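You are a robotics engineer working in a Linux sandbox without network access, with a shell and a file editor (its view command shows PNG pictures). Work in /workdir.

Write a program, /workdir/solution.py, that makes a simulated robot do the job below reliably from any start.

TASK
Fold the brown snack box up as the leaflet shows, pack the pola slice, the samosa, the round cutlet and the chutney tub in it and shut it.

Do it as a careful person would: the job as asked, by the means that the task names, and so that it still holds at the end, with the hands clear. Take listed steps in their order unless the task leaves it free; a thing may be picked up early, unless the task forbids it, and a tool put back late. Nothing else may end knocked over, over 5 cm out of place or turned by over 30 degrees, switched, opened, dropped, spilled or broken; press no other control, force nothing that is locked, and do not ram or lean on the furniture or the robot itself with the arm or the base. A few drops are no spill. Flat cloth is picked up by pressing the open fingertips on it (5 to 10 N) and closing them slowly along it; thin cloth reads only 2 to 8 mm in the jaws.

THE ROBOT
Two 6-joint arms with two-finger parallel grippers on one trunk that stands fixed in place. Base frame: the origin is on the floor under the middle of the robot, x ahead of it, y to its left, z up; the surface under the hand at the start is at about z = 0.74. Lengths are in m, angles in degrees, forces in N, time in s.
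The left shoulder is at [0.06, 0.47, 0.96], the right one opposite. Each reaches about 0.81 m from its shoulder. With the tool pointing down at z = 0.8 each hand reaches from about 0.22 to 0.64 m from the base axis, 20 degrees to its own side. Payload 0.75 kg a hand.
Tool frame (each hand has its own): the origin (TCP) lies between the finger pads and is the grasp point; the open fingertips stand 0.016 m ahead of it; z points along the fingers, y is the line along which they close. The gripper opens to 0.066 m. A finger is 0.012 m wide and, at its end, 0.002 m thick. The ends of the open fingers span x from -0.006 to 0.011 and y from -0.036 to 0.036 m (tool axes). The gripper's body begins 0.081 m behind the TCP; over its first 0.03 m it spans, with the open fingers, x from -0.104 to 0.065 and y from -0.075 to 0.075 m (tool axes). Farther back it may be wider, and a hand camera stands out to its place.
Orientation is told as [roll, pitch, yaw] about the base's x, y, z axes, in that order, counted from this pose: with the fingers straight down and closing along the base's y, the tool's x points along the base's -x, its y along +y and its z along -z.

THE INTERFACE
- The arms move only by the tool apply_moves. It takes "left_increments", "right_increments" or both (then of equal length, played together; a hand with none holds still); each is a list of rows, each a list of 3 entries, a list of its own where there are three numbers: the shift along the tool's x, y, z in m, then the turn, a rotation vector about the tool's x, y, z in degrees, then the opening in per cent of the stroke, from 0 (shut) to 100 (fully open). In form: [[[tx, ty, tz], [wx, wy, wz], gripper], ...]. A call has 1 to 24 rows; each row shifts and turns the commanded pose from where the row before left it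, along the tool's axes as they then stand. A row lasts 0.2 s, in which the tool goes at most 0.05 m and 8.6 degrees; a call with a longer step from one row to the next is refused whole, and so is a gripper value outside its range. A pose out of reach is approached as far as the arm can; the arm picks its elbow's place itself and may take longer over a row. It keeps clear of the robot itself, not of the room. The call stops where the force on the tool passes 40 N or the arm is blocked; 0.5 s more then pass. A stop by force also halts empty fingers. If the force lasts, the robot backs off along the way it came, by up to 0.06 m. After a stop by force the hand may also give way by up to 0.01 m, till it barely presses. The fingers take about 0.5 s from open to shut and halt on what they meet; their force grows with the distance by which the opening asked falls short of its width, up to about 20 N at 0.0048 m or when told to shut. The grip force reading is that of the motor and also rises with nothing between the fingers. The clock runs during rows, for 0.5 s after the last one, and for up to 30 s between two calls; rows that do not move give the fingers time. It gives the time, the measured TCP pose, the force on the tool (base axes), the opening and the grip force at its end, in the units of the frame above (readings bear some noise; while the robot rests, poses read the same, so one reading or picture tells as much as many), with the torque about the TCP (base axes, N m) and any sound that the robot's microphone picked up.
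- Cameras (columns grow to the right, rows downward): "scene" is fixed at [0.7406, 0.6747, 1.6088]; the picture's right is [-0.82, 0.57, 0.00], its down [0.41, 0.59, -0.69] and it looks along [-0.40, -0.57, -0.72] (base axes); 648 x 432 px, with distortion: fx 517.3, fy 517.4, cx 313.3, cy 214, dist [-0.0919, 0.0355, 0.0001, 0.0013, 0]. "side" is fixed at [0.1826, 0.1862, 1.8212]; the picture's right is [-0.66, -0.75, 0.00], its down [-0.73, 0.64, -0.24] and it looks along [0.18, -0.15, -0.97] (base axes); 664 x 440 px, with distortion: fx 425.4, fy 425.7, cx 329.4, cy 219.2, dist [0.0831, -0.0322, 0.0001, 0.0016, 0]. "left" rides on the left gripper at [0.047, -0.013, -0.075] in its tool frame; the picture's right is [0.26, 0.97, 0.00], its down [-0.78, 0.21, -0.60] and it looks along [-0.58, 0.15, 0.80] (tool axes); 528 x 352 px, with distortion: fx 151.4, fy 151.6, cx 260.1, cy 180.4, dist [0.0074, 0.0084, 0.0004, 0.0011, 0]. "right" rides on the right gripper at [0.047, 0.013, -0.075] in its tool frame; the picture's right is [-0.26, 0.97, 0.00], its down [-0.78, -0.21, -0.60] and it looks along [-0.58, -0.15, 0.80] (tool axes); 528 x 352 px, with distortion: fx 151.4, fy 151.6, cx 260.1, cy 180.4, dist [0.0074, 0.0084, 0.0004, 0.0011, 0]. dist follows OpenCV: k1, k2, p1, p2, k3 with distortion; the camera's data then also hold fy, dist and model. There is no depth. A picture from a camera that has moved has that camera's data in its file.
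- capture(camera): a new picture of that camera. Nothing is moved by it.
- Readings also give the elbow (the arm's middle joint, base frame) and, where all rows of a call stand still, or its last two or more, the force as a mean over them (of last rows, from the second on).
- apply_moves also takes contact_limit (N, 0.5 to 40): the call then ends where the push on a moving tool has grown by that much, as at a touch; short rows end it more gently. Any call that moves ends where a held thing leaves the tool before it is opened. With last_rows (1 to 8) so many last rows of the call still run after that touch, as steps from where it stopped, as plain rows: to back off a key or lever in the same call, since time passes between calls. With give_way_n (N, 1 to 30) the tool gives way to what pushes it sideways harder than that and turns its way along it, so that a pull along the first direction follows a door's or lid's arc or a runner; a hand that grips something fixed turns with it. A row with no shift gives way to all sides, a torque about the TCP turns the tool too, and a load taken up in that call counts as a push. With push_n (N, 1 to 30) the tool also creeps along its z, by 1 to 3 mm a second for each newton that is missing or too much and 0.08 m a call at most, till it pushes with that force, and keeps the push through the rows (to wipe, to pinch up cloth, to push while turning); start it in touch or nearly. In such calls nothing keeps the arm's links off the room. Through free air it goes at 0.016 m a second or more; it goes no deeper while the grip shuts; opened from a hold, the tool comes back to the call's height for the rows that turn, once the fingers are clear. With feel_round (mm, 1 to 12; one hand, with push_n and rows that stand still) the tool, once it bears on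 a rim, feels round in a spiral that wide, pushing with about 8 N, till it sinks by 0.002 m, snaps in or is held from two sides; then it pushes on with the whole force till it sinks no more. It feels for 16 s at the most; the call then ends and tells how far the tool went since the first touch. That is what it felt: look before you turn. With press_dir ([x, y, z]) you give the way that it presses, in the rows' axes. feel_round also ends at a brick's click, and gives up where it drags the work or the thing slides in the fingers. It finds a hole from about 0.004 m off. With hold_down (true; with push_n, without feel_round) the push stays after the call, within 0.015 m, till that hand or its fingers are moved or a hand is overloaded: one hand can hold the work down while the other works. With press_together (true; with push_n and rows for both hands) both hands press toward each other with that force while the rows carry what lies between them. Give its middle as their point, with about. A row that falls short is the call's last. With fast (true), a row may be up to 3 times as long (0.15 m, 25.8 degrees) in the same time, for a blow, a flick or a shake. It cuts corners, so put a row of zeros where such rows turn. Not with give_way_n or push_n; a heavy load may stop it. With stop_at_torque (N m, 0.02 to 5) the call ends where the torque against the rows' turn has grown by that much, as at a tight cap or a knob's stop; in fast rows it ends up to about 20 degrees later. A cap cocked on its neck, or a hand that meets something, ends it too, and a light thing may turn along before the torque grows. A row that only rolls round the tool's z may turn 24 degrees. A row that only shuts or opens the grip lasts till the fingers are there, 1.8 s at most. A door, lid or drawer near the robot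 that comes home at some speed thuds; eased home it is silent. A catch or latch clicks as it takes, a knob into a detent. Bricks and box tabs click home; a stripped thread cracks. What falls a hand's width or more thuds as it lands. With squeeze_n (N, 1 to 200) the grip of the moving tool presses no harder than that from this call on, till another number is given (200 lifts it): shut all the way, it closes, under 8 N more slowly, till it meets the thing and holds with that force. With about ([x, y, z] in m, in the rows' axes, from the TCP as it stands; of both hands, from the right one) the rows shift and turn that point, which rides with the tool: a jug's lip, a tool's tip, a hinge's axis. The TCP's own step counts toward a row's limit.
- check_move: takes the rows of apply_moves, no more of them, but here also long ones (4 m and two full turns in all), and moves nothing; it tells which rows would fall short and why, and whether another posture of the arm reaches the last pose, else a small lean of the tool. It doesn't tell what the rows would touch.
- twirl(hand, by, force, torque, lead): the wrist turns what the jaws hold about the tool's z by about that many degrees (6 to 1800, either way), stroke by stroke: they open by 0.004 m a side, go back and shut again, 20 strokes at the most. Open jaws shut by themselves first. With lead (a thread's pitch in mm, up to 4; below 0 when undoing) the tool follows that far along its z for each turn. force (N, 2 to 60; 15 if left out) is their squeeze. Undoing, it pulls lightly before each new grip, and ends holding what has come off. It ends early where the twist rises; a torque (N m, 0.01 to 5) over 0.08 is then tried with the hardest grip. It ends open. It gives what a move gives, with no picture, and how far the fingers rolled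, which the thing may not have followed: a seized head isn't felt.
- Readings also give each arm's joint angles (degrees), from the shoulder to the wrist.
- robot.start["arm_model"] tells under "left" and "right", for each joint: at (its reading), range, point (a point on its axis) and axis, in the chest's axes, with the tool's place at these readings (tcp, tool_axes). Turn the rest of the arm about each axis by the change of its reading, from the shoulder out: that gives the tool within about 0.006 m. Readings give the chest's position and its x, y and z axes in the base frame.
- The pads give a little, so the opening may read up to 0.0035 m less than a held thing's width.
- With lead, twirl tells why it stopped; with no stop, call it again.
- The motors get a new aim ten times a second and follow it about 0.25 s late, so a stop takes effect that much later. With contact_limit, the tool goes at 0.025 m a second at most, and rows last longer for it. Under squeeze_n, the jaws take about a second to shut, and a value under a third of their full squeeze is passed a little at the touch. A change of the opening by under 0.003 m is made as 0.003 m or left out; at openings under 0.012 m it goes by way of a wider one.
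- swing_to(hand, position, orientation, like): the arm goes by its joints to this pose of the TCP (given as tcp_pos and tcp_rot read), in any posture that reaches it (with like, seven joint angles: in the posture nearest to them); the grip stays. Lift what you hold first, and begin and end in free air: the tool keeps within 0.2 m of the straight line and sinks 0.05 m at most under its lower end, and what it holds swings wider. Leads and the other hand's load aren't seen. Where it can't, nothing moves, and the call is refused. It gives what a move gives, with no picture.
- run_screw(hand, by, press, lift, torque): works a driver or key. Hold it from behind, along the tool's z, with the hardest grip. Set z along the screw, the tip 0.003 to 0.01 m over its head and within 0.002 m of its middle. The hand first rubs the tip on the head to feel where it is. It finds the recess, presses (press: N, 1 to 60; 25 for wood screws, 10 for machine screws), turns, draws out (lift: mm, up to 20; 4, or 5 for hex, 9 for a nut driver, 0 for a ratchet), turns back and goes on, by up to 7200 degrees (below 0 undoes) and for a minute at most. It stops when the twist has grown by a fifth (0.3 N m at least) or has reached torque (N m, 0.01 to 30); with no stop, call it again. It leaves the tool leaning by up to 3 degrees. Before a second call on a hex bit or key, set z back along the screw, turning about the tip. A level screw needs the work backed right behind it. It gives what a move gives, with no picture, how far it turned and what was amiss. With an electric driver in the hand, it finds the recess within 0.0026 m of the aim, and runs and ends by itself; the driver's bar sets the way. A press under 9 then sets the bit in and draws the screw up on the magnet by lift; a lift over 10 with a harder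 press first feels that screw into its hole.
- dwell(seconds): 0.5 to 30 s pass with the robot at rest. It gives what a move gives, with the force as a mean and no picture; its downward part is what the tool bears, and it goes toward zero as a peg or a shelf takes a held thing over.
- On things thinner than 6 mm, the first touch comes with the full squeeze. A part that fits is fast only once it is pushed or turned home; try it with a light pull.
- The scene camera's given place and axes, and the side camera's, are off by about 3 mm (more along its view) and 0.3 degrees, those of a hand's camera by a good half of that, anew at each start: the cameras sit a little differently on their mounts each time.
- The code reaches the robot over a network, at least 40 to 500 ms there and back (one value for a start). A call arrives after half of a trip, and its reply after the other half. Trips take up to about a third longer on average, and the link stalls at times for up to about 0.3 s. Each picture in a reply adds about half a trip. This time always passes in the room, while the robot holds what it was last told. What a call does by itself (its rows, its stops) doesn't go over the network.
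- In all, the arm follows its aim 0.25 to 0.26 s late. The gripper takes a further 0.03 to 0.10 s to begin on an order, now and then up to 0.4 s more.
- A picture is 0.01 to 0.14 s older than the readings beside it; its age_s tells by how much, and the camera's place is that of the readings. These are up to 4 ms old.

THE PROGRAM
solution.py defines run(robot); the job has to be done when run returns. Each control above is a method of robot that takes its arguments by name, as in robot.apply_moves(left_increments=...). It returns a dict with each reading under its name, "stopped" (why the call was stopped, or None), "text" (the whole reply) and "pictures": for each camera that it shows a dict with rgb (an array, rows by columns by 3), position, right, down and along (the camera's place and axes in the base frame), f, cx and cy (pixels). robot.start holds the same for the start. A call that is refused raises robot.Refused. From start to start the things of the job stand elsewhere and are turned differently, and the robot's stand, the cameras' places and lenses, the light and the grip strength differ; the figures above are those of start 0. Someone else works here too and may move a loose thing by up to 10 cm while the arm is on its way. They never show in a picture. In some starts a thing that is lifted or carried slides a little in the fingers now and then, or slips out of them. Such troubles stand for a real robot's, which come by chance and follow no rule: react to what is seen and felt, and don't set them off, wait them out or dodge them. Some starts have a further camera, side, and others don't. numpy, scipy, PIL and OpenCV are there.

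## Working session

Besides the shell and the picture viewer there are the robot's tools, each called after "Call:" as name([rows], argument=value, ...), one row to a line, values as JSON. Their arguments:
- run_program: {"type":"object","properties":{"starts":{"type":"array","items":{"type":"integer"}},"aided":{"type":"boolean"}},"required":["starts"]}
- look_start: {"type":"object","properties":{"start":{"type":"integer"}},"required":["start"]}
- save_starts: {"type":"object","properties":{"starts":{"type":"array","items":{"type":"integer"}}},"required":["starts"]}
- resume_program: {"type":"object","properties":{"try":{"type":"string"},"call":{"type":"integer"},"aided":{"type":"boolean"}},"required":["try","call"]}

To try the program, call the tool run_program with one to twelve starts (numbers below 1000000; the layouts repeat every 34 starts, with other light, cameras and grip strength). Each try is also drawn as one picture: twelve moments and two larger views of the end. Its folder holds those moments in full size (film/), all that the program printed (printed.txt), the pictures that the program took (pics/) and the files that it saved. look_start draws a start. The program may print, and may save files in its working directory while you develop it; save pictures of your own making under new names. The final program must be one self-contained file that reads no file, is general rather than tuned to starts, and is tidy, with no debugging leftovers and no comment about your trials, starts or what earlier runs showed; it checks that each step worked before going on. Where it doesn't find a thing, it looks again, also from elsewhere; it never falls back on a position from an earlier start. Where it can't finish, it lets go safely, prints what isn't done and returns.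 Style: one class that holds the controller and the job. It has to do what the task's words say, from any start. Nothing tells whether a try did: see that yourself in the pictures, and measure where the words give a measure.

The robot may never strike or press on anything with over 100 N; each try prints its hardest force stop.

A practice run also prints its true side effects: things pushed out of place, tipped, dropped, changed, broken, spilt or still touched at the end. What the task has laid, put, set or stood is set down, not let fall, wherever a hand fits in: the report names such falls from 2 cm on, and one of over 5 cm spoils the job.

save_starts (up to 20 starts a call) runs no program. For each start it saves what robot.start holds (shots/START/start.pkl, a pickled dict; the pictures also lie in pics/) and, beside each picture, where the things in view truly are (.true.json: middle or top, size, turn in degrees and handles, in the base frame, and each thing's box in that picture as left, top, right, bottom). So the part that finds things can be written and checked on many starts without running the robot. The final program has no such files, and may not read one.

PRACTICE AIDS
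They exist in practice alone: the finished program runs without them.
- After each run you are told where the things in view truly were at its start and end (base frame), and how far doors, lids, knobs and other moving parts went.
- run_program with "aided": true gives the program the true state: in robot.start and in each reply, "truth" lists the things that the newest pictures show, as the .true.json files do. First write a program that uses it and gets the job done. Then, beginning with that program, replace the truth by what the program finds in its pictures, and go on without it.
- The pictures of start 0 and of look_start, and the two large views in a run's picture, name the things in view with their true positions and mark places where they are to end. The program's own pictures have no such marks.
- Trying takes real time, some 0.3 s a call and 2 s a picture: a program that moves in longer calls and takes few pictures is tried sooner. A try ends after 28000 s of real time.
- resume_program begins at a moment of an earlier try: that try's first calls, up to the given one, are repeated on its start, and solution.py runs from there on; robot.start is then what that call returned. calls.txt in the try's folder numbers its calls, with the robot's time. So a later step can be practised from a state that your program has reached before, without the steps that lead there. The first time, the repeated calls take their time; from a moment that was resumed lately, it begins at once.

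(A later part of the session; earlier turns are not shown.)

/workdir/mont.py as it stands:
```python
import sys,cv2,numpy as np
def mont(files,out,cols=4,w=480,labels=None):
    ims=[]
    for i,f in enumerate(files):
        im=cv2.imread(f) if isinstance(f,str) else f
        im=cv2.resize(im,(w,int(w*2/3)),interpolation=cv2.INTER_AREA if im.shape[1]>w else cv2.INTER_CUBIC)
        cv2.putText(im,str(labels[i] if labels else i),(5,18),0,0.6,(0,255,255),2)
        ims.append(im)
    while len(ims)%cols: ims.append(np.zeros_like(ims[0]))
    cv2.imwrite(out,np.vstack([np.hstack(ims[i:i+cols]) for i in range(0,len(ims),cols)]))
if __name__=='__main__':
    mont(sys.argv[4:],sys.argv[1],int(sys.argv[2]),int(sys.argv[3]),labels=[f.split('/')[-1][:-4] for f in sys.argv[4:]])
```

Call:
run_program(starts=[2052,2053,2054,2055,2056,2057,2058,2059,2060,2061,2062,2063])

```text
start 2052: the program ran to its end; ended at 1428 s after 913 calls; force stops 1, the hardest at 40 N; side effects: none; picture: runs/161_start2052/film.png
truly, at the start (base frame, m): brown snack box middle [0.33, 0.108, 0.741], turned 7.0 degrees; pola slice middle [0.32, -0.241, 0.761], turned 88.0 degrees; brown snack box inside top [0.33, 0.109, 0.743], turned 7.0 degrees; samosa middle [0.402, -0.244, 0.759], turned 88.0 degrees; round cutlet middle [0.487, -0.247, 0.759], turned -92.0 degrees; chutney tub middle [0.569, -0.251, 0.761], turned 88.0 degrees; brown snack box front wall middle [0.346, -0.017, 0.741], turned to -0.0 degrees (shut 90.0, open 0.0); brown snack box wall top middle [0.35, -0.044, 0.741], turned to -0.0 degrees (shut 90.0, open 0.0); brown snack box inner wall middle [0.353, -0.071, 0.741], turned to 0.0 degrees (shut 90.0, open 0.0); brown snack box right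 front ear middle [0.466, -0.003, 0.741], turned to -0.0 degrees (shut 90.0, open 0.0); brown snack box right side middle [0.45, 0.123, 0.741], turned to 0.0 degrees (shut 90.0, open 0.0); small white board middle [0.445, -0.246, 0.745], turned 88.0 degrees; brown snack box left front ear middle [0.227, -0.034, 0.741], turned to -0.0 degrees (shut 90.0, open 0.0); brown snack box left side middle [0.211, 0.092, 0.741], turned to 0.0 degrees (shut 90.0, open 0.0); brown snack box back wall middle [0.314, 0.232, 0.741], turned to -0.0 degrees (shut 90.0, open 0.0); brown snack box right back ear middle [0.434, 0.247, 0.741], turned to 0.0 degrees (shut 90.0, open 0.0)
truly, at the end (base frame, m): brown snack box middle [0.385, 0.023, 0.741], turned 0.0 degrees; pola slice middle [0.416, 0.056, 0.754], turned 57.0 degrees; brown snack box inside top [0.385, 0.025, 0.743], turned 0.0 degrees; samosa middle [0.348, 0.066, 0.752], turned -14.0 degrees; chutney tub middle [0.347, -0.016, 0.754], turned 117.0 degrees; small white board middle [0.447, -0.246, 0.745], turned 88.0 degrees; green napkin middle [0.588, -0.464, 0.763], its own corners [[0.603, -0.467, 0.741], [0.621, -0.36, 0.741], [0.556, -0.395, 0.754], [0.571, -0.583, 0.741]], 23% lying open; brown snack box wall top middle [0.384, -0.076, 0.79], turned to 79.4 degrees (shut 90.0, open 0.0); brown snack box left front ear middle [0.317, -0.075, 0.766], turned to 89.6 degrees (shut 90.0, open 0.0); brown snack box front wall middle [0.384, -0.079, 0.766], turned to 89.5 degrees (shut 90.0, open 0.0)
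truly, parts that move: brown snack box front wall turns from 90 (shut) to 0 (open) degrees: -0 at the start, -0.2 to 90.7 on the way, 89.5 at the end; brown snack box wall top turns from 90 (shut) to 0 (open) degrees: -0 at the start, -1.1 to 97.9 on the way, 79.4 at the end; brown snack box inner wall turns from 90 (shut) to 0 (open) degrees: 0 at the start, -0.1 to 108.8 on the way, 99.6 at the end; brown snack box right front ear turns from 90 (shut) to 0 (open) degrees: -0 at the start, -34.4 to 150.5 on the way, 89.6 at the end; brown snack box right side turns from 90 (shut) to 0 (open) degrees: 0 at the start, 0 to 148.4 on the way, 89.6 at the end; brown snack box left front ear turns from 90 (shut) to 0 (open) degrees: -0 at the start, -30.4 to 152.4 on the way, 89.6 at the end; brown snack box left side turns from 90 (shut) to 0 (open) degrees: 0 at the start, 0 to 147.3 on the way, 89.6 at the end; brown snack box back wall turns from 90 (shut) to 0 (open) degrees: -0 at the start, -0.9 to 90.5 on the way, 87.5 at the end
The box is folded, packed and shut.

start 2053: the program ran to its end; ended at 1651 s after 985 calls; force stops 0; side effects: none; picture: runs/161_start2053/film.png
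truly, at the start (base frame, m): brown snack box middle [0.472, 0.078, 0.741], turned -19.0 degrees; pola slice middle [0.658, -0.2, 0.761], turned -87.0 degrees; brown snack box inside top [0.472, 0.08, 0.743], turned -19.0 degrees; samosa middle [0.575, -0.205, 0.759], turned -87.0 degrees; round cutlet middle [0.491, -0.21, 0.759], turned 93.0 degrees; chutney tub middle [0.408, -0.214, 0.761], turned -87.0 degrees; brown snack box left side middle [0.357, 0.117, 0.741], turned to 0.0 degrees (shut 90.0, open 0.0); brown snack box left front ear middle [0.316, -0.003, 0.741], turned to -0.0 degrees (shut 90.0, open 0.0); brown snack box left back ear middle [0.398, 0.236, 0.741], turned to 0.0 degrees (shut 90.0, open 0.0); brown snack box inner wall middle [0.413, -0.092, 0.741], turned to 0.0 degrees (shut 90.0, open 0.0); brown snack box front wall middle [0.431, -0.041, 0.741], turned to -0.0 degrees (shut 90.0, open 0.0); brown snack box wall top middle [0.422, -0.067, 0.741], turned to -0.0 degrees (shut 90.0, open 0.0); small white board middle [0.533, -0.207, 0.745], turned -87.0 degrees; brown snack box back wall middle [0.512, 0.197, 0.741], turned to -0.0 degrees (shut 90.0, open 0.0); brown snack box right front ear middle [0.544, -0.081, 0.741], turned to -0.0 degrees (shut 90.0, open 0.0); brown snack box right side middle [0.586, 0.039, 0.741], turned to 0.0 degrees (shut 90.0, open 0.0)
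truly, at the end (base frame, m): brown snack box middle [0.388, 0.026, 0.741], turned 0.0 degrees; brown snack box inside top [0.388, 0.028, 0.743], turned 0.0 degrees; samosa middle [0.348, 0.067, 0.752], turned -13.0 degrees; chutney tub middle [0.347, -0.015, 0.754], turned -58.0 degrees; small white board middle [0.533, -0.207, 0.745], turned -87.0 degrees; brown snack box wall top middle [0.387, -0.073, 0.79], turned to 81.0 degrees (shut 90.0, open 0.0); brown snack box front wall middle [0.387, -0.076, 0.766], turned to 89.5 degrees (shut 90.0, open 0.0)
truly, parts that move: brown snack box left side turns from 90 (shut) to 0 (open) degrees: 0 at the start, 0 to 149.7 on the way, 89.6 at the end; brown snack box left front ear turns from 90 (shut) to 0 (open) degrees: -0 at the start, -40.5 to 152.5 on the way, 89.6 at the end; brown snack box left back ear turns from 90 (shut) to 0 (open) degrees: 0 at the start, -40.5 to 157.2 on the way, 89.4 at the end; brown snack box inner wall turns from 90 (shut) to 0 (open) degrees: 0 at the start, -0.2 to 117.1 on the way, 98.3 at the end; brown snack box front wall turns from 90 (shut) to 0 (open) degrees: -0 at the start, -0.2 to 90.7 on the way, 89.5 at the end; brown snack box wall top turns from 90 (shut) to 0 (open) degrees: -0 at the start, -0.9 to 97.5 on the way, 81 at the end; brown snack box back wall turns from 90 (shut) to 0 (open) degrees: -0 at the start, -0.4 to 90.5 on the way, 87.5 at the end; brown snack box right front ear turns from 90 (shut) to 0 (open) degrees: -0 at the start, -28 to 152.1 on the way, 89.6 at the end
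The box is folded, packed and shut.

start 2054: the program ran to its end; ended at 1704 s after 915 calls; force stops 2, the hardest at 40 N; side effects: none; picture: runs/161_start2054/film.png
truly, at the start (base frame, m): brown snack box middle [0.385, 0.176, 0.741], turned 1.0 degrees; pola slice middle [0.559, -0.197, 0.761], turned -95.0 degrees; brown snack box inside top [0.385, 0.178, 0.743], turned 1.0 degrees; samosa middle [0.477, -0.19, 0.759], turned -95.0 degrees; round cutlet middle [0.393, -0.183, 0.759], turned 85.0 degrees; chutney tub middle [0.31, -0.176, 0.761], turned -95.0 degrees; brown snack box front wall middle [0.388, 0.05, 0.741], turned to -0.0 degrees (shut 90.0, open 0.0); brown snack box left front ear middle [0.267, 0.046, 0.741], turned to -0.0 degrees (shut 90.0, open 0.0); brown snack box wall top middle [0.389, 0.023, 0.741], turned to -0.0 degrees (shut 90.0, open 0.0); brown snack box left side middle [0.264, 0.173, 0.741], turned to 0.0 degrees (shut 90.0, open 0.0); brown snack box inner wall middle [0.389, -0.004, 0.741], turned to 0.0 degrees (shut 90.0, open 0.0); brown snack box right front ear middle [0.508, 0.052, 0.741], turned to -0.0 degrees (shut 90.0, open 0.0); brown snack box right side middle [0.505, 0.179, 0.741], turned to 0.0 degrees (shut 90.0, open 0.0); brown snack box back wall middle [0.382, 0.302, 0.741], turned to -0.0 degrees (shut 90.0, open 0.0); small white board middle [0.435, -0.187, 0.745], turned -95.0 degrees; brown snack box left back ear middle [0.261, 0.298, 0.741], turned to 0.0 degrees (shut 90.0, open 0.0)
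truly, at the end (base frame, m): brown snack box middle [0.385, 0.035, 0.741], turned 1.0 degrees; pola slice middle [0.436, 0.079, 0.754], turned -117.0 degrees; brown snack box inside top [0.385, 0.037, 0.743], turned 1.0 degrees; samosa middle [0.471, -0.2, 0.764], turned -133.0 degrees; round cutlet middle [0.393, -0.183, 0.759], turned 85.0 degrees; chutney tub middle [0.31, -0.176, 0.761], turned -95.0 degrees; brown snack box lid flap middle [0.383, 0.34, 0.892], turned to 56.0 degrees (shut 90.0, open 0.0); brown snack box left lid wing middle [0.291, 0.25, 0.838], turned to 88.6 degrees (shut 90.0, open 0.0); small white board middle [0.435, -0.186, 0.745], turned -95.0 degrees; brown snack box lid middle [0.383, 0.258, 0.82], turned to -1.0 degrees (shut 90.0, open 0.0); green napkin middle [0.638, -0.413, 0.763], its own corners [[0.653, -0.417, 0.741], [0.671, -0.31, 0.741], [0.606, -0.345, 0.754], [0.621, -0.533, 0.741]], 23% lying open; brown snack box right lid wing middle [0.477, 0.252, 0.838], turned to 86.5 degrees (shut 90.0, open 0.0); brown snack box wall top middle [0.386, -0.063, 0.79], turned to 79.9 degrees (shut 90.0, open 0.0)
truly, parts that move: brown snack box front wall turns from 90 (shut) to 0 (open) degrees: -0 at the start, -0.2 to 90.7 on the way, 89.5 at the end; brown snack box left front ear turns from 90 (shut) to 0 (open) degrees: -0 at the start, -26.7 to 153.4 on the way, 89.6 at the end; brown snack box wall top turns from 90 (shut) to 0 (open) degrees: -0 at the start, -0.1 to 97.2 on the way, 79.9 at the end; brown snack box left side turns from 90 (shut) to 0 (open) degrees: 0 at the start, 0 to 146 on the way, 88.7 at the end; brown snack box inner wall turns from 90 (shut) to 0 (open) degrees: 0 at the start, -0.1 to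 112.7 on the way, 99.1 at the end; brown snack box right front ear turns from 90 (shut) to 0 (open) degrees: -0 at the start, -30.9 to 152.2 on the way, 89.6 at the end; brown snack box right side turns from 90 (shut) to 0 (open) degrees: 0 at the start, 0 to 147.9 on the way, 88.7 at the end; brown snack box back wall turns from 90 (shut) to 0 (open) degrees: -0 at the start, -0.6 to 90.5 on the way, 33.7 at the end
Stopped because the samosa has moved. Not done: packing the samosa, packing the round cutlet, packing the chutney tub, shutting the lid.

start 2055: the program ran to its end; ended at 1742 s after 1078 calls; force stops 2, the hardest at 43 N; side effects: none; picture: runs/161_start2055/film.png
truly, at the start (base frame, m): brown snack box middle [0.459, 0.092, 0.741], turned 8.0 degrees; pola slice middle [0.558, -0.199, 0.761], turned -89.0 degrees; brown snack box inside top [0.458, 0.094, 0.743], turned 8.0 degrees; samosa middle [0.475, -0.202, 0.759], turned -89.0 degrees; round cutlet middle [0.391, -0.204, 0.759], turned 91.0 degrees; chutney tub middle [0.308, -0.205, 0.761], turned -89.0 degrees; small white board middle [0.433, -0.203, 0.745], turned -89.0 degrees; brown snack box left front ear middle [0.358, -0.051, 0.741], turned to -0.0 degrees (shut 90.0, open 0.0); brown snack box inner wall middle [0.485, -0.086, 0.741], turned to 0.0 degrees (shut 90.0, open 0.0); brown snack box wall top middle [0.481, -0.059, 0.741], turned to -0.0 degrees (shut 90.0, open 0.0); brown snack box front wall middle [0.477, -0.032, 0.741], turned to -0.0 degrees (shut 90.0, open 0.0); brown snack box left side middle [0.339, 0.075, 0.741], turned to 0.0 degrees (shut 90.0, open 0.0); brown snack box left back ear middle [0.321, 0.198, 0.741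], turned to 0.0 degrees (shut 90.0, open 0.0); brown snack box back wall middle [0.44, 0.217, 0.741], turned to -0.0 degrees (shut 90.0, open 0.0); brown snack box right front ear middle [0.597, -0.016, 0.741], turned to -0.0 degrees (shut 90.0, open 0.0); brown snack box left lid wing middle [0.312, 0.323, 0.741], turned to 0.0 degrees (shut 90.0, open 0.0)
truly, at the end (base frame, m): brown snack box middle [0.387, 0.037, 0.741], turned 0.0 degrees; pola slice middle [0.437, 0.084, 0.754], turned -117.0 degrees; brown snack box inside top [0.387, 0.039, 0.743], turned 0.0 degrees; samosa middle [0.465, -0.208, 0.764], turned -145.0 degrees; round cutlet middle [0.391, -0.204, 0.759], turned 91.0 degrees; chutney tub middle [0.308, -0.205, 0.761], turned -89.0 degrees; brown snack box lid flap middle [0.385, 0.344, 0.887], turned to 60.1 degrees (shut 90.0, open 0.0); small white board middle [0.433, -0.203, 0.745], turned -89.0 degrees; brown snack box left lid wing middle [0.293, 0.254, 0.835], turned to 88.5 degrees (shut 90.0, open 0.0); brown snack box lid middle [0.385, 0.262, 0.817], turned to -1.2 degrees (shut 90.0, open 0.0); green napkin middle [0.638, -0.414, 0.763], its own corners [[0.653, -0.417, 0.741], [0.671, -0.31, 0.741], [0.606, -0.345, 0.754], [0.621, -0.533, 0.741]], 23% lying open; brown snack box right lid wing middle [0.476, 0.256, 0.835], turned to 94.8 degrees (shut 90.0, open 0.0); brown snack box wall top middle [0.388, -0.061, 0.79], turned to 81.1 degrees (shut 90.0, open 0.0)
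truly, parts that move: brown snack box left front ear turns from 90 (shut) to 0 (open) degrees: -0 at the start, -43.4 to 153.1 on the way, 89.6 at the end; brown snack box inner wall turns from 90 (shut) to 0 (open) degrees: 0 at the start, 0 to 116.8 on the way, 98 at the end; brown snack box wall top turns from 90 (shut) to 0 (open) degrees: -0 at the start, -0 to 97.3 on the way, 81.1 at the end; brown snack box front wall turns from 90 (shut) to 0 (open) degrees: -0 at the start, -0.2 to 90.5 on the way, 89.5 at the end; brown snack box left side turns from 90 (shut) to 0 (open) degrees: 0 at the start, 0 to 150.5 on the way, 88.9 at the end; brown snack box left back ear turns from 90 (shut) to 0 (open) degrees: 0 at the start, -43.4 to 157.8 on the way, 90 at the end; brown snack box back wall turns from 90 (shut) to 0 (open) degrees: -0 at the start, -0.6 to 90.5 on the way, 32.4 at the end; brown snack box right front ear turns from 90 (shut) to 0 (open) degrees: -0 at the start, -38.3 to 151 on the way, 89.6 at the end
Stopped because the samosa has moved. Not done: packing the samosa, packing the round cutlet, packing the chutney tub, shutting the lid.

start 2056: the program ran to its end; ended at 1818 s after 932 calls; force stops 0; side effects: none; picture: runs/161_start2056/film.png
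truly, at the start (base frame, m): brown snack box middle [0.348, 0.172, 0.741], turned 15.0 degrees; pola slice middle [0.387, -0.151, 0.761], turned 9.0 degrees; brown snack box inside top [0.347, 0.174, 0.743], turned 15.0 degrees; samosa middle [0.402, -0.233, 0.759], turned 9.0 degrees; round cutlet middle [0.416, -0.316, 0.759], turned -171.0 degrees; chutney tub middle [0.429, -0.398, 0.761], turned 9.0 degrees; brown snack box front wall middle [0.381, 0.051, 0.741], turned to -0.0 degrees (shut 90.0, open 0.0); brown snack box wall top middle [0.388, 0.025, 0.741], turned to -0.0 degrees (shut 90.0, open 0.0); brown snack box left front ear middle [0.265, 0.017, 0.741], turned to -0.0 degrees (shut 90.0, open 0.0); brown snack box left side middle [0.231, 0.14, 0.741], turned to 0.0 degrees (shut 90.0, open 0.0); brown snack box inner wall middle [0.395, -0.001, 0.741], turned to 0.0 degrees (shut 90.0, open 0.0); brown snack box right front ear middle [0.498, 0.081, 0.741], turned to -0.0 degrees (shut 90.0, open 0.0); brown snack box right side middle [0.464, 0.204, 0.741], turned to 0.0 degrees (shut 90.0, open 0.0); brown snack box back wall middle [0.314, 0.294, 0.741], turned to -0.0 degrees (shut 90.0, open 0.0); brown snack box left back ear middle [0.198, 0.261, 0.741], turned to 0.0 degrees (shut 90.0, open 0.0); small white board middle [0.409, -0.275, 0.745], turned 9.0 degrees
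truly, at the end (base frame, m): brown snack box middle [0.389, 0.025, 0.741], turned 0.0 degrees; pola slice middle [0.417, 0.058, 0.754], turned 43.0 degrees; brown snack box inside top [0.389, 0.026, 0.743], turned 0.0 degrees; samosa middle [0.357, 0.063, 0.752], turned -147.0 degrees; round cutlet middle [0.428, -0.017, 0.752], turned 54.0 degrees; chutney tub middle [0.35, -0.014, 0.754], turned 54.0 degrees; small white board middle [0.409, -0.275, 0.745], turned 9.0 degrees; green napkin middle [0.588, -0.464, 0.763], its own corners [[0.603, -0.467, 0.741], [0.621, -0.36, 0.741], [0.556, -0.395, 0.754], [0.571, -0.583, 0.741]], 23% lying open; brown snack box wall top middle [0.389, -0.074, 0.79], turned to 79.9 degrees (shut 90.0, open 0.0); brown snack box left front ear middle [0.321, -0.074, 0.766], turned to 89.6 degrees (shut 90.0, open 0.0); brown snack box front wall middle [0.389, -0.077, 0.766], turned to 89.5 degrees (shut 90.0, open 0.0)
truly, parts that move: brown snack box front wall turns from 90 (shut) to 0 (open) degrees: -0 at the start, -0.2 to 90.5 on the way, 89.5 at the end; brown snack box wall top turns from 90 (shut) to 0 (open) degrees: -0 at the start, -0.9 to 97.7 on the way, 79.9 at the end; brown snack box left front ear turns from 90 (shut) to 0 (open) degrees: -0 at the start, -22 to 153.4 on the way, 89.6 at the end; brown snack box left side turns from 90 (shut) to 0 (open) degrees: 0 at the start, 0 to 144 on the way, 89.4 at the end; brown snack box inner wall turns from 90 (shut) to 0 (open) degrees: 0 at the start, -0.1 to 110.7 on the way, 99.1 at the end; brown snack box right front ear turns from 90 (shut) to 0 (open) degrees: -0 at the start, -69.1 to 153.5 on the way, 89.6 at the end; brown snack box right side turns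 from 90 (shut) to 0 (open) degrees: 0 at the start, 0 to 158 on the way, 89.9 at the end; brown snack box back wall turns from 90 (shut) to 0 (open) degrees: -0 at the start, -0.8 to 90.5 on the way, 87.4 at the end
The box is folded, packed and shut.

start 2057: the program ran to its end; ended at 1649 s after 1025 calls; force stops 3, the hardest at 40 N; side effects: none; picture: runs/161_start2057/film.png
truly, at the start (base frame, m): brown snack box middle [0.393, 0.122, 0.741], turned 32.0 degrees; pola slice middle [0.539, -0.193, 0.761], turned -101.0 degrees; brown snack box inside top [0.392, 0.124, 0.743], turned 32.0 degrees; samosa middle [0.458, -0.177, 0.759], turned -101.0 degrees; round cutlet middle [0.375, -0.16, 0.759], turned 79.0 degrees; chutney tub middle [0.294, -0.144, 0.761], turned -101.0 degrees; brown snack box left side middle [0.291, 0.058, 0.741], turned to 0.0 degrees (shut 90.0, open 0.0); brown snack box back wall middle [0.327, 0.229, 0.741], turned to -0.0 degrees (shut 90.0, open 0.0); brown snack box left back ear middle [0.225, 0.165, 0.741], turned to 0.0 degrees (shut 90.0, open 0.0); brown snack box right side middle [0.496, 0.186, 0.741], turned to 0.0 degrees (shut 90.0, open 0.0); brown snack box front wall middle [0.46, 0.015, 0.741], turned to -0.0 degrees (shut 90.0, open 0.0); brown snack box right back ear middle [0.429, 0.292, 0.741], turned to 0.0 degrees (shut 90.0, open 0.0); brown snack box left front ear middle [0.358, -0.05, 0.741], turned to -0.0 degrees (shut 90.0, open 0.0); brown snack box lid middle [0.263, 0.331, 0.741], turned to 0.0 degrees (shut 90.0, open 0.0); small white board middle [0.416, -0.169, 0.745], turned -101.0 degrees; brown snack box left lid wing middle [0.167, 0.275, 0.741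], turned to 0.0 degrees (shut 90.0, open 0.0)
truly, at the end (base frame, m): brown snack box middle [0.384, 0.043, 0.741], turned 1.0 degrees; pola slice middle [0.428, 0.092, 0.754], turned -132.0 degrees; brown snack box inside top [0.384, 0.044, 0.743], turned 1.0 degrees; samosa middle [0.34, 0.074, 0.752], turned 122.0 degrees; round cutlet middle [0.424, -0.002, 0.752], turned -71.0 degrees; chutney tub middle [0.344, 0.004, 0.754], turned -99.0 degrees; green napkin middle [0.538, -0.414, 0.763], its own corners [[0.553, -0.417, 0.741], [0.571, -0.31, 0.741], [0.506, -0.345, 0.754], [0.521, -0.533, 0.741]], 23% lying open; small white board middle [0.415, -0.172, 0.745], turned -100.0 degrees
truly, parts that move: brown snack box left side turns from 90 (shut) to 0 (open) degrees: 0 at the start, 0 to 148.5 on the way, 89.6 at the end; brown snack box back wall turns from 90 (shut) to 0 (open) degrees: -0 at the start, -0.3 to 90.5 on the way, 87.5 at the end; brown snack box left back ear turns from 90 (shut) to 0 (open) degrees: 0 at the start, -35.5 to 157.3 on the way, 89.6 at the end; brown snack box right side turns from 90 (shut) to 0 (open) degrees: 0 at the start, 0 to 150.1 on the way, 89.6 at the end; brown snack box front wall turns from 90 (shut) to 0 (open) degrees: -0 at the start, -0.2 to 90.6 on the way, 89.5 at the end; brown snack box right back ear turns from 90 (shut) to 0 (open) degrees: 0 at the start, -42.6 to 151 on the way, 89.6 at the end; brown snack box left front ear turns from 90 (shut) to 0 (open) degrees: -0 at the start, -35.6 to 152.6 on the way, 89.6 at the end; brown snack box lid turns from 90 (shut) to 0 (open) degrees: 0 at the start, -1.4 to 94.5 on the way, 94.4 at the end
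The box is folded, packed and shut.

start 2058: the program ran to its end; ended at 1440 s after 912 calls; force stops 0; side effects: none; picture: runs/161_start2058/film.png
truly, at the start (base frame, m): brown snack box middle [0.457, 0.031, 0.741], turned -2.0 degrees; pola slice middle [0.552, -0.284, 0.761], turned -100.0 degrees; brown snack box inside top [0.457, 0.033, 0.743], turned -2.0 degrees; samosa middle [0.471, -0.27, 0.759], turned -100.0 degrees; round cutlet middle [0.388, -0.256, 0.759], turned 80.0 degrees; chutney tub middle [0.306, -0.241, 0.761], turned -100.0 degrees; brown snack box left side middle [0.337, 0.036, 0.741], turned to 0.0 degrees (shut 90.0, open 0.0); brown snack box left front ear middle [0.332, -0.092, 0.741], turned to -0.0 degrees (shut 90.0, open 0.0); small white board middle [0.429, -0.263, 0.745], turned -100.0 degrees; brown snack box left back ear middle [0.342, 0.161, 0.741], turned to 0.0 degrees (shut 90.0, open 0.0); brown snack box front wall middle [0.453, -0.095, 0.741], turned to -0.0 degrees (shut 90.0, open 0.0); brown snack box inner wall middle [0.451, -0.149, 0.741], turned to 0.0 degrees (shut 90.0, open 0.0); brown snack box wall top middle [0.452, -0.122, 0.741], turned to -0.0 degrees (shut 90.0, open 0.0); brown snack box back wall middle [0.462, 0.157, 0.741], turned to -0.0 degrees (shut 90.0, open 0.0); brown snack box left lid wing middle [0.356, 0.285, 0.741], turned to 0.0 degrees (shut 90.0, open 0.0); brown snack box right side middle [0.578, 0.027, 0.741], turned to 0.0 degrees (shut 90.0, open 0.0)
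truly, at the end (base frame, m): brown snack box middle [0.39, 0.034, 0.741], turned 0.0 degrees; brown snack box inside top [0.39, 0.036, 0.743], turned 0.0 degrees; samosa middle [0.348, 0.072, 0.752], turned 102.0 degrees; round cutlet middle [0.432, -0.007, 0.752], turned -54.0 degrees; chutney tub middle [0.351, -0.005, 0.754], turned -85.0 degrees; small white board middle [0.429, -0.263, 0.745], turned -100.0 degrees; green napkin middle [0.638, -0.514, 0.763], its own corners [[0.653, -0.517, 0.741], [0.671, -0.41, 0.741], [0.606, -0.445, 0.754], [0.621, -0.633, 0.741]], 23% lying open; brown snack box wall top middle [0.39, -0.064, 0.79], turned to 79.4 degrees (shut 90.0, open 0.0)
truly, parts that move: brown snack box left side turns from 90 (shut) to 0 (open) degrees: 0 at the start, 0 to 146.7 on the way, 89.6 at the end; brown snack box left front ear turns from 90 (shut) to 0 (open) degrees: -0 at the start, -27.9 to 153 on the way, 89.6 at the end; brown snack box left back ear turns from 90 (shut) to 0 (open) degrees: 0 at the start, -27.9 to 155.8 on the way, 90 at the end; brown snack box front wall turns from 90 (shut) to 0 (open) degrees: -0 at the start, -0.2 to 90.8 on the way, 89.5 at the end; brown snack box inner wall turns from 90 (shut) to 0 (open) degrees: 0 at the start, 0 to 110.6 on the way, 99.6 at the end; brown snack box wall top turns from 90 (shut) to 0 (open) degrees: -0 at the start, -0 to 97.1 on the way, 79.4 at the end; brown snack box back wall turns from 90 (shut) to 0 (open) degrees: -0 at the start, -0.8 to 90.5 on the way, 87.5 at the end; brown snack box left lid wing turns from 90 (shut) to 0 (open) degrees: 0 at the start, 0 to 163.9 on the way, 88.5 at the end
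The box is folded, packed and shut.

start 2059: the program ran to its end; ended at 1486 s after 885 calls; force stops 1, the hardest at 40 N; side effects: none; picture: runs/161_start2059/film.png
truly, at the start (base frame, m): brown snack box middle [0.392, 0.117, 0.741], turned 22.0 degrees; pola slice middle [0.357, -0.266, 0.761], turned 104.0 degrees; brown snack box inside top [0.391, 0.118, 0.743], turned 22.0 degrees; samosa middle [0.437, -0.246, 0.759], turned 104.0 degrees; round cutlet middle [0.519, -0.226, 0.759], turned -76.0 degrees; chutney tub middle [0.599, -0.206, 0.761], turned 104.0 degrees; brown snack box left front ear middle [0.327, -0.047, 0.741], turned to -0.0 degrees (shut 90.0, open 0.0); brown snack box left side middle [0.28, 0.072, 0.741], turned to 0.0 degrees (shut 90.0, open 0.0); brown snack box front wall middle [0.439, 0.0, 0.741], turned to -0.0 degrees (shut 90.0, open 0.0); brown snack box wall top middle [0.449, -0.025, 0.741], turned to -0.0 degrees (shut 90.0, open 0.0); brown snack box inner wall middle [0.459, -0.05, 0.741], turned to 0.0 degrees (shut 90.0, open 0.0); small white board middle [0.478, -0.236, 0.745], turned 104.0 degrees; brown snack box right front ear middle [0.551, 0.044, 0.741], turned to -0.0 degrees (shut 90.0, open 0.0); brown snack box left back ear middle [0.233, 0.188, 0.741], turned to 0.0 degrees (shut 90.0, open 0.0); brown snack box right side middle [0.503, 0.162, 0.741], turned to 0.0 degrees (shut 90.0, open 0.0); brown snack box back wall middle [0.345, 0.233, 0.741], turned to -0.0 degrees (shut 90.0, open 0.0)
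truly, at the end (base frame, m): brown snack box middle [0.387, 0.028, 0.741], turned 1.0 degrees; pola slice middle [0.42, 0.063, 0.754], turned 64.0 degrees; brown snack box inside top [0.387, 0.029, 0.743], turned 1.0 degrees; samosa middle [0.351, 0.071, 0.752], turned -13.0 degrees; chutney tub middle [0.351, -0.014, 0.754], turned 29.0 degrees; small white board middle [0.478, -0.236, 0.745], turned 104.0 degrees; green napkin middle [0.638, -0.464, 0.763], its own corners [[0.653, -0.467, 0.741], [0.671, -0.36, 0.741], [0.606, -0.395, 0.754], [0.621, -0.583, 0.741]], 23% lying open; brown snack box wall top middle [0.388, -0.071, 0.79], turned to 79.8 degrees (shut 90.0, open 0.0); brown snack box left front ear middle [0.32, -0.071, 0.766], turned to 89.6 degrees (shut 90.0, open 0.0)
truly, parts that move: brown snack box left front ear turns from 90 (shut) to 0 (open) degrees: -0 at the start, -26.4 to 153.2 on the way, 89.6 at the end; brown snack box left side turns from 90 (shut) to 0 (open) degrees: 0 at the start, 0 to 145.6 on the way, 89.6 at the end; brown snack box front wall turns from 90 (shut) to 0 (open) degrees: -0 at the start, -0.2 to 90.6 on the way, 89.5 at the end; brown snack box wall top turns from 90 (shut) to 0 (open) degrees: -0 at the start, -0.1 to 98.1 on the way, 79.8 at the end; brown snack box inner wall turns from 90 (shut) to 0 (open) degrees: 0 at the start, 0 to 108.8 on the way, 99.2 at the end; brown snack box right front ear turns from 90 (shut) to 0 (open) degrees: -0 at the start, -27.9 to 152.9 on the way, 89.6 at the end; brown snack box left back ear turns from 90 (shut) to 0 (open) degrees: 0 at the start, -26.4 to 156.4 on the way, 89.6 at the end; brown snack box right side turns from 90 (shut) to 0 (open) degrees: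 0 at the start, 0 to 146.8 on the way, 89.6 at the end
The box is folded, packed and shut.

start 2060: the program ran to its end; ended at 1973 s after 1035 calls; force stops 1, the hardest at 44 N; side effects: none; picture: runs/161_start2060/film.png
truly, at the start (base frame, m): brown snack box middle [0.376, 0.196, 0.741], turned 36.0 degrees; pola slice middle [0.358, -0.228, 0.761], turned 94.0 degrees; brown snack box inside top [0.375, 0.197, 0.743], turned 36.0 degrees; samosa middle [0.441, -0.222, 0.759], turned 94.0 degrees; round cutlet middle [0.525, -0.216, 0.759], turned -86.0 degrees; chutney tub middle [0.608, -0.21, 0.761], turned 94.0 degrees; small white board middle [0.483, -0.219, 0.745], turned 94.0 degrees; brown snack box left front ear middle [0.354, 0.022, 0.741], turned to 0.0 degrees (shut 90.0, open 0.0); brown snack box left side middle [0.279, 0.125, 0.741], turned to 0.0 degrees (shut 90.0, open 0.0); brown snack box inner wall middle [0.482, 0.05, 0.741], turned to 0.0 degrees (shut 90.0, open 0.0); brown snack box wall top middle [0.466, 0.072, 0.741], turned to -0.0 degrees (shut 90.0, open 0.0); brown snack box left back ear middle [0.205, 0.226, 0.741], turned to 0.0 degrees (shut 90.0, open 0.0); brown snack box front wall middle [0.45, 0.094, 0.741], turned to -0.0 degrees (shut 90.0, open 0.0); green napkin middle [0.588, -0.414, 0.763], its own corners [[0.603, -0.417, 0.741], [0.621, -0.31, 0.741], [0.556, -0.345, 0.754], [0.571, -0.533, 0.741]], 23% lying open; brown snack box back wall middle [0.302, 0.297, 0.741], turned to -0.0 degrees (shut 90.0, open 0.0); brown snack box right side middle [0.474, 0.267, 0.741], turned to 0.0 degrees (shut 90.0, open 0.0)
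truly, at the end (base frame, m): brown snack box middle [0.391, 0.03, 0.741], turned 0.0 degrees; pola slice middle [0.429, 0.074, 0.754], turned -92.0 degrees; brown snack box inside top [0.391, 0.031, 0.743], turned 0.0 degrees; samosa middle [0.353, 0.071, 0.752], turned -15.0 degrees; chutney tub middle [0.35, -0.007, 0.754], turned 64.0 degrees; green napkin middle [0.588, -0.414, 0.763], its own corners [[0.603, -0.417, 0.741], [0.621, -0.31, 0.741], [0.556, -0.345, 0.754], [0.571, -0.533, 0.741]], 23% lying open; small white board middle [0.484, -0.219, 0.745], turned 94.0 degrees; brown snack box wall top middle [0.391, -0.069, 0.79], turned to 80.4 degrees (shut 90.0, open 0.0); brown snack box front wall middle [0.391, -0.072, 0.766], turned to 89.5 degrees (shut 90.0, open 0.0)
truly, parts that move: brown snack box left front ear turns from 90 (shut) to 0 (open) degrees: 0 at the start, -55.4 to 152.7 on the way, 89.6 at the end; brown snack box left side turns from 90 (shut) to 0 (open) degrees: 0 at the start, 0 to 153.5 on the way, 89.8 at the end; brown snack box inner wall turns from 90 (shut) to 0 (open) degrees: 0 at the start, -0.1 to 110.9 on the way, 98.7 at the end; brown snack box wall top turns from 90 (shut) to 0 (open) degrees: -0 at the start, -1 to 98 on the way, 80.4 at the end; brown snack box left back ear turns from 90 (shut) to 0 (open) degrees: 0 at the start, -55.4 to 154.2 on the way, 90 at the end; brown snack box front wall turns from 90 (shut) to 0 (open) degrees: -0 at the start, -0.2 to 90.5 on the way, 89.5 at the end; brown snack box back wall turns from 90 (shut) to 0 (open) degrees: -0 at the start, -0.6 to 90.5 on the way, 87.5 at the end; brown snack box right side turns from 90 (shut) to 0 (open) degrees: 0 at the start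, 0 to 149.6 on the way, 89.5 at the end
The box is folded, packed and shut.

start 2061: the program ran to its end; ended at 1636 s after 902 calls; force stops 0; side effects: none; picture: runs/161_start2061/film.png
truly, at the start (base frame, m): brown snack box middle [0.282, 0.041, 0.741], turned -21.0 degrees; pola slice middle [0.325, -0.263, 0.761], turned 106.0 degrees; brown snack box inside top [0.282, 0.043, 0.743], turned -21.0 degrees; samosa middle [0.404, -0.24, 0.759], turned 106.0 degrees; round cutlet middle [0.485, -0.217, 0.759], turned -74.0 degrees; chutney tub middle [0.565, -0.195, 0.761], turned 106.0 degrees; brown snack box back wall middle [0.326, 0.159, 0.741], turned to -0.0 degrees (shut 90.0, open 0.0); brown snack box right side middle [0.395, -0.001, 0.741], turned to 0.0 degrees (shut 90.0, open 0.0); brown snack box right back ear middle [0.439, 0.116, 0.741], turned to 0.0 degrees (shut 90.0, open 0.0); small white board middle [0.445, -0.229, 0.745], turned 106.0 degrees; brown snack box left side middle [0.169, 0.084, 0.741], turned to 0.0 degrees (shut 90.0, open 0.0); brown snack box left back ear middle [0.213, 0.201, 0.741], turned to 0.0 degrees (shut 90.0, open 0.0); brown snack box front wall middle [0.238, -0.076, 0.741], turned to -0.0 degrees (shut 90.0, open 0.0); brown snack box lid middle [0.368, 0.272, 0.741], turned to 0.0 degrees (shut 90.0, open 0.0); brown snack box right front ear middle [0.35, -0.12, 0.741], turned to -0.0 degrees (shut 90.0, open 0.0); brown snack box right lid wing middle [0.473, 0.236, 0.741], turned to 0.0 degrees (shut 90.0, open 0.0)
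truly, at the end (base frame, m): brown snack box middle [0.388, 0.024, 0.741], turned 0.0 degrees; pola slice middle [0.42, 0.061, 0.754], turned 57.0 degrees; brown snack box inside top [0.388, 0.026, 0.743], turned 0.0 degrees; samosa middle [0.35, 0.066, 0.752], turned -12.0 degrees; chutney tub middle [0.35, -0.016, 0.754], turned 135.0 degrees; green napkin middle [0.538, -0.464, 0.763], its own corners [[0.553, -0.467, 0.741], [0.571, -0.36, 0.741], [0.506, -0.395, 0.754], [0.521, -0.583, 0.741]], 23% lying open; small white board middle [0.444, -0.229, 0.745], turned 105.0 degrees; brown snack box wall top middle [0.389, -0.075, 0.79], turned to 79.9 degrees (shut 90.0, open 0.0); brown snack box left front ear middle [0.321, -0.075, 0.766], turned to 89.6 degrees (shut 90.0, open 0.0); brown snack box front wall middle [0.389, -0.078, 0.766], turned to 89.5 degrees (shut 90.0, open 0.0); brown snack box inner wall middle [0.389, -0.071, 0.767], turned to 99.1 degrees (shut 90.0, open 0.0)
truly, parts that move: brown snack box back wall turns from 90 (shut) to 0 (open) degrees: -0 at the start, -0.9 to 90.5 on the way, 87.5 at the end; brown snack box right side turns from 90 (shut) to 0 (open) degrees: 0 at the start, 0 to 154.2 on the way, 89.8 at the end; brown snack box right back ear turns from 90 (shut) to 0 (open) degrees: 0 at the start, -56.6 to 152.4 on the way, 89.4 at the end; brown snack box left side turns from 90 (shut) to 0 (open) degrees: 0 at the start, 0 to 146.9 on the way, 89.6 at the end; brown snack box left back ear turns from 90 (shut) to 0 (open) degrees: 0 at the start, -27.9 to 156 on the way, 89.6 at the end; brown snack box front wall turns from 90 (shut) to 0 (open) degrees: -0 at the start, -0.2 to 90.7 on the way, 89.5 at the end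; brown snack box lid turns from 90 (shut) to 0 (open) degrees: 0 at the start, -1.1 to 94.5 on the way, 94.4 at the end; brown snack box right front ear turns from 90 (shut) to 0 (open) degrees: -0 at the start, -56.6 to 146.3 on the way, 89.6 at the end
The box is folded, packed and shut.

start 2062: the program ran to its end; ended at 1274 s after 733 calls; force stops 1, the hardest at 40 N; side effects: none; picture: runs/161_start2062/film.png
truly, at the start (base frame, m): brown snack box middle [0.396, 0.133, 0.741], turned -22.0 degrees; pola slice middle [0.551, -0.187, 0.761], turned -94.0 degrees; brown snack box inside top [0.397, 0.135, 0.743], turned -22.0 degrees; samosa middle [0.469, -0.183, 0.759], turned -94.0 degrees; round cutlet middle [0.384, -0.177, 0.759], turned 86.0 degrees; chutney tub middle [0.302, -0.172, 0.761], turned -94.0 degrees; brown snack box left front ear middle [0.236, 0.061, 0.741], turned to -0.0 degrees (shut 90.0, open 0.0); small white board middle [0.426, -0.18, 0.745], turned -94.0 degrees; brown snack box front wall middle [0.348, 0.017, 0.741], turned to -0.0 degrees (shut 90.0, open 0.0); brown snack box left side middle [0.284, 0.179, 0.741], turned to 0.0 degrees (shut 90.0, open 0.0); brown snack box wall top middle [0.338, -0.009, 0.741], turned to -0.0 degrees (shut 90.0, open 0.0); brown snack box inner wall middle [0.328, -0.033, 0.741], turned to 0.0 degrees (shut 90.0, open 0.0); brown snack box right front ear middle [0.459, -0.031, 0.741], turned to -0.0 degrees (shut 90.0, open 0.0); brown snack box left back ear middle [0.332, 0.295, 0.741], turned to 0.0 degrees (shut 90.0, open 0.0); brown snack box right side middle [0.508, 0.087, 0.741], turned to 0.0 degrees (shut 90.0, open 0.0); brown snack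 box back wall middle [0.444, 0.249, 0.741], turned to -0.0 degrees (shut 90.0, open 0.0)
truly, at the end (base frame, m): brown snack box middle [0.393, 0.086, 0.741], turned 4.0 degrees; pola slice middle [0.551, -0.187, 0.761], turned -94.0 degrees; brown snack box inside top [0.393, 0.088, 0.743], turned 4.0 degrees; samosa middle [0.469, -0.183, 0.759], turned -94.0 degrees; round cutlet middle [0.384, -0.177, 0.759], turned 86.0 degrees; chutney tub middle [0.302, -0.172, 0.761], turned -94.0 degrees; brown snack box lid flap middle [0.368, 0.448, 0.742], turned to 0.0 degrees (shut 90.0, open 0.0); brown snack box left lid wing middle [0.265, 0.327, 0.742], turned to 0.0 degrees (shut 90.0, open 0.0); brown snack box lid middle [0.376, 0.332, 0.741], turned to -0.0 degrees (shut 90.0, open 0.0); small white board middle [0.426, -0.18, 0.745], turned -94.0 degrees; brown snack box right lid wing middle [0.486, 0.343, 0.742], turned to 0.1 degrees (shut 90.0, open 0.0); green napkin middle [0.638, -0.414, 0.763], its own corners [[0.653, -0.417, 0.741], [0.671, -0.31, 0.741], [0.606, -0.345, 0.754], [0.621, -0.533, 0.741]], 23% lying open
truly, parts that move: brown snack box left front ear turns from 90 (shut) to 0 (open) degrees: -0 at the start, -26 to 165.8 on the way, 87.2 at the end; brown snack box front wall turns from 90 (shut) to 0 (open) degrees: -0 at the start, -0.2 to 92.1 on the way, 41.8 at the end; brown snack box left side turns from 90 (shut) to 0 (open) degrees: 0 at the start, 0 to 145.6 on the way, 85.2 at the end; brown snack box wall top turns from 90 (shut) to 0 (open) degrees: -0 at the start, -0.1 to 155.3 on the way, 93.6 at the end; brown snack box inner wall turns from 90 (shut) to 0 (open) degrees: 0 at the start, -14.3 to 38.3 on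 the way, 2.6 at the end; brown snack box right front ear turns from 90 (shut) to 0 (open) degrees: -0 at the start, -28.7 to 164.3 on the way, 86.9 at the end; brown snack box left back ear turns from 90 (shut) to 0 (open) degrees: 0 at the start, -26 to 157.4 on the way, 89.3 at the end; brown snack box right side turns from 90 (shut) to 0 (open) degrees: 0 at the start, 0 to 147.2 on the way, 85.8 at the end
Stopped because the tabs of the front wall have not clicked. Not done: locking the front wall, folding the flaps of the lid, raising the back wall, packing the pola slice, packing the samosa, packing the round cutlet, packing the chutney tub, shutting the lid.

start 2063: the program ran to its end; ended at 1505 s after 908 calls; force stops 1, the hardest at 40 N; side effects: none; picture: runs/161_start2063/film.png
truly, at the start (base frame, m): brown snack box middle [0.358, 0.072, 0.741], turned -17.0 degrees; pola slice middle [0.334, -0.202, 0.761], turned 84.0 degrees; brown snack box inside top [0.359, 0.074, 0.743], turned -17.0 degrees; samosa middle [0.416, -0.21, 0.759], turned 84.0 degrees; round cutlet middle [0.5, -0.219, 0.759], turned -96.0 degrees; chutney tub middle [0.582, -0.227, 0.761], turned 84.0 degrees; small white board middle [0.458, -0.214, 0.745], turned 84.0 degrees; brown snack box left side middle [0.243, 0.108, 0.741], turned to 0.0 degrees (shut 90.0, open 0.0); brown snack box front wall middle [0.321, -0.048, 0.741], turned to -0.0 degrees (shut 90.0, open 0.0); brown snack box right side middle [0.474, 0.036, 0.741], turned to 0.0 degrees (shut 90.0, open 0.0); brown snack box back wall middle [0.396, 0.192, 0.741], turned to -0.0 degrees (shut 90.0, open 0.0); brown snack box wall top middle [0.313, -0.074, 0.741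], turned to -0.0 degrees (shut 90.0, open 0.0); brown snack box left front ear middle [0.205, -0.014, 0.741], turned to -0.0 degrees (shut 90.0, open 0.0); green napkin middle [0.588, -0.464, 0.763], its own corners [[0.603, -0.467, 0.741], [0.621, -0.36, 0.741], [0.556, -0.395, 0.754], [0.571, -0.583, 0.741]], 23% lying open; brown snack box left back ear middle [0.281, 0.227, 0.741], turned to 0.0 degrees (shut 90.0, open 0.0); brown snack box inner wall middle [0.305, -0.1, 0.741], turned to 0.0 degrees (shut 90.0, open 0.0)
truly, at the end (base frame, m): brown snack box middle [0.391, 0.02, 0.741], turned -1.0 degrees; pola slice middle [0.44, 0.065, 0.754], turned -108.0 degrees; brown snack box inside top [0.391, 0.021, 0.743], turned -1.0 degrees; samosa middle [0.355, 0.06, 0.752], turned -18.0 degrees; green napkin middle [0.588, -0.464, 0.763], its own corners [[0.603, -0.467, 0.741], [0.621, -0.36, 0.741], [0.556, -0.395, 0.754], [0.571, -0.583, 0.741]], 23% lying open; small white board middle [0.458, -0.214, 0.745], turned 84.0 degrees; brown snack box wall top middle [0.39, -0.079, 0.79], turned to 79.7 degrees (shut 90.0, open 0.0); brown snack box left front ear middle [0.322, -0.078, 0.766], turned to 89.6 degrees (shut 90.0, open 0.0); brown snack box front wall middle [0.39, -0.082, 0.766], turned to 89.5 degrees (shut 90.0, open 0.0); brown snack box inner wall middle [0.39, -0.075, 0.767], turned to 99.3 degrees (shut 90.0, open 0.0)
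truly, parts that move: brown snack box left side turns from 90 (shut) to 0 (open) degrees: 0 at the start, 0 to 147.8 on the way, 89.5 at the end; brown snack box front wall turns from 90 (shut) to 0 (open) degrees: -0 at the start, -0.2 to 90.6 on the way, 89.5 at the end; brown snack box right side turns from 90 (shut) to 0 (open) degrees: 0 at the start, 0 to 147.5 on the way, 89.5 at the end; brown snack box back wall turns from 90 (shut) to 0 (open) degrees: -0 at the start, -1.1 to 90.5 on the way, 88 at the end; brown snack box wall top turns from 90 (shut) to 0 (open) degrees: -0 at the start, -1.1 to 98 on the way, 79.7 at the end; brown snack box left front ear turns from 90 (shut) to 0 (open) degrees: -0 at the start, -28.9 to 152.6 on the way, 89.6 at the end; brown snack box left back ear turns from 90 (shut) to 0 (open) degrees: 0 at the start, -29.1 to 156.4 on the way, 90.3 at the end; brown snack box inner wall turns from 90 (shut) to 0 (open) degrees: 0 at the start, 0 to 110.9 on the way, 99.3 at the end
The box is folded, packed and shut.
```

```bash
cd /workdir; for s in 2054 2055; do echo $s; ls runs/161_start$s/pics | grep png | sort -n | tail -48 | tr '\n' ' '; echo; wc -l runs/161_start$s/calls.txt; done; tail -5 runs/161_start2054/calls.txt; cat runs/161_start2054/pics/$(ls runs/161_start2054/pics | grep right.json | sort -n | tail -1) | head -c 600
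```

```text
2054
870_scene.png 871_side.png 873_right.png 879_right.png 882_scene.png 883_side.png 885_right.png 886_scene.png 887_side.png 889_right.png 891_right.png 892_scene.png 893_side.png 895_right.png 897_right.png 898_scene.png 899_side.png 901_right.png 904_right.png 907_scene.png 908_side.png 910_right.png 911_scene.png 912_side.png 914_right.png 915_scene.png 916_side.png 918_right.png 920_right.png 921_scene.png 922_side.png 924_right.png 930_right.png 933_scene.png 934_side.png 936_right.png 937_scene.png 938_side.png 940_right.png 942_right.png 943_scene.png 944_side.png 946_right.png 948_right.png 949_scene.png 950_side.png 952_right.png 959_right.png 
915 runs/161_start2054/calls.txt
2055
1025_right.png 1027_right.png 1028_scene.png 1029_side.png 1031_right.png 1038_right.png 1041_scene.png 1042_side.png 1044_right.png 1045_scene.png 1046_side.png 1048_right.png 1049_scene.png 1050_side.png 1052_right.png 1054_right.png 1055_scene.png 1056_side.png 1058_right.png 1065_right.png 1068_scene.png 1069_side.png 1071_right.png 1072_scene.png 1073_side.png 1075_right.png 1076_scene.png 1077_side.png 1079_right.png 1081_right.png 1082_scene.png 1083_side.png 1085_right.png 1090_right.png 1093_scene.png 1094_side.png 1096_right.png 1097_scene.png 1098_side.png 1100_right.png 1101_scene.png 1102_side.png 1104_right.png 1106_right.png 1107_scene.png 1108_side.png 1110_right.png 1117_right.png 
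1078 runs/161_start2055/calls.txt
911 1695.5 s apply_moves
912 1696.6 s apply_moves
913 1697.0 s capture
914 1700.1 s apply_moves
915 1703.9 s apply_moves
{"position": [0.4403, -0.2164, 0.8935], "right": [-0.3726, 0.927, -0.0433], "down": [0.8226, 0.3515, 0.4469], "along": [0.4295, 0.1309, -0.8936], "f": 151.4, "cx": 260.1, "cy": 180.4, "fy": 151.6, "dist": [0.0074, 0.0084, 0.0004, 0.0011, 0], "model": "radial", "age_s": 0.019}
```

```bash
cd /workdir; python3 mont.py v/m.png 6 300 $(ls runs/161_start2054/pics/*_right.png | sort -t/ -k4 -n | tail -42 | head -30); awk '$1>=700' runs/161_start2054/calls.txt | awk '{printf "%s%s ", $1, substr($4,1,1)}' | cut -c1-1500
```

```text
700a 701a 702c 703a 704a 705a 706a 707a 708a 709a 710a 711a 712a 713a 714a 715c 716a 717a 718a 719a 720a 721a 722a 723a 724a 725a 726c 727c 728c 729a 730c 731a 732c 733c 734c 735a 736c 737a 738c 739c 740c 741a 742c 743a 744a 745a 746a 747a 748c 749a 750a 751c 752c 753a 754c 755c 756c 757a 758c 759a 760c 761c 762c 763a 764c 765a 766c 767c 768c 769a 770c 771a 772a 773a 774a 775a 776c 777a 778a 779c 780c 781a 782c 783c 784c 785a 786c 787a 788c 789c 790c 791a 792c 793a 794c 795c 796c 797a 798c 799a 800a 801a 802a 803a 804a 805c 806a 807a 808c 809c 810a 811c 812c 813c 814a 815c 816a 817c 818c 819c 820a 821c 822a 823c 824c 825c 826a 827c 828a 829a 830a 831a 832a 833c 834a 835a 836c 837c 838a 839c 840c 841c 842a 843c 844a 845c 846c 847c 848a 849c 850a 851c 852c 853c 854a 855c 856a 857a 858c 859a 860a 861c 862c 863a 864c 865c 866c 867a 868c 869c 870c 871a 872c 873a 874c 875c 876c 877a 878c 879a 880a 881a 882a 883a 884c 885a 886a 887c 888c 889a 890c 891c 892c 893a 894c 895a 896c 897c 898c 899a 900c 901a 902c 903c 904c 905a 906c 907a 908a 909a 910a 911a 912a 913c 914a 915a 
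```

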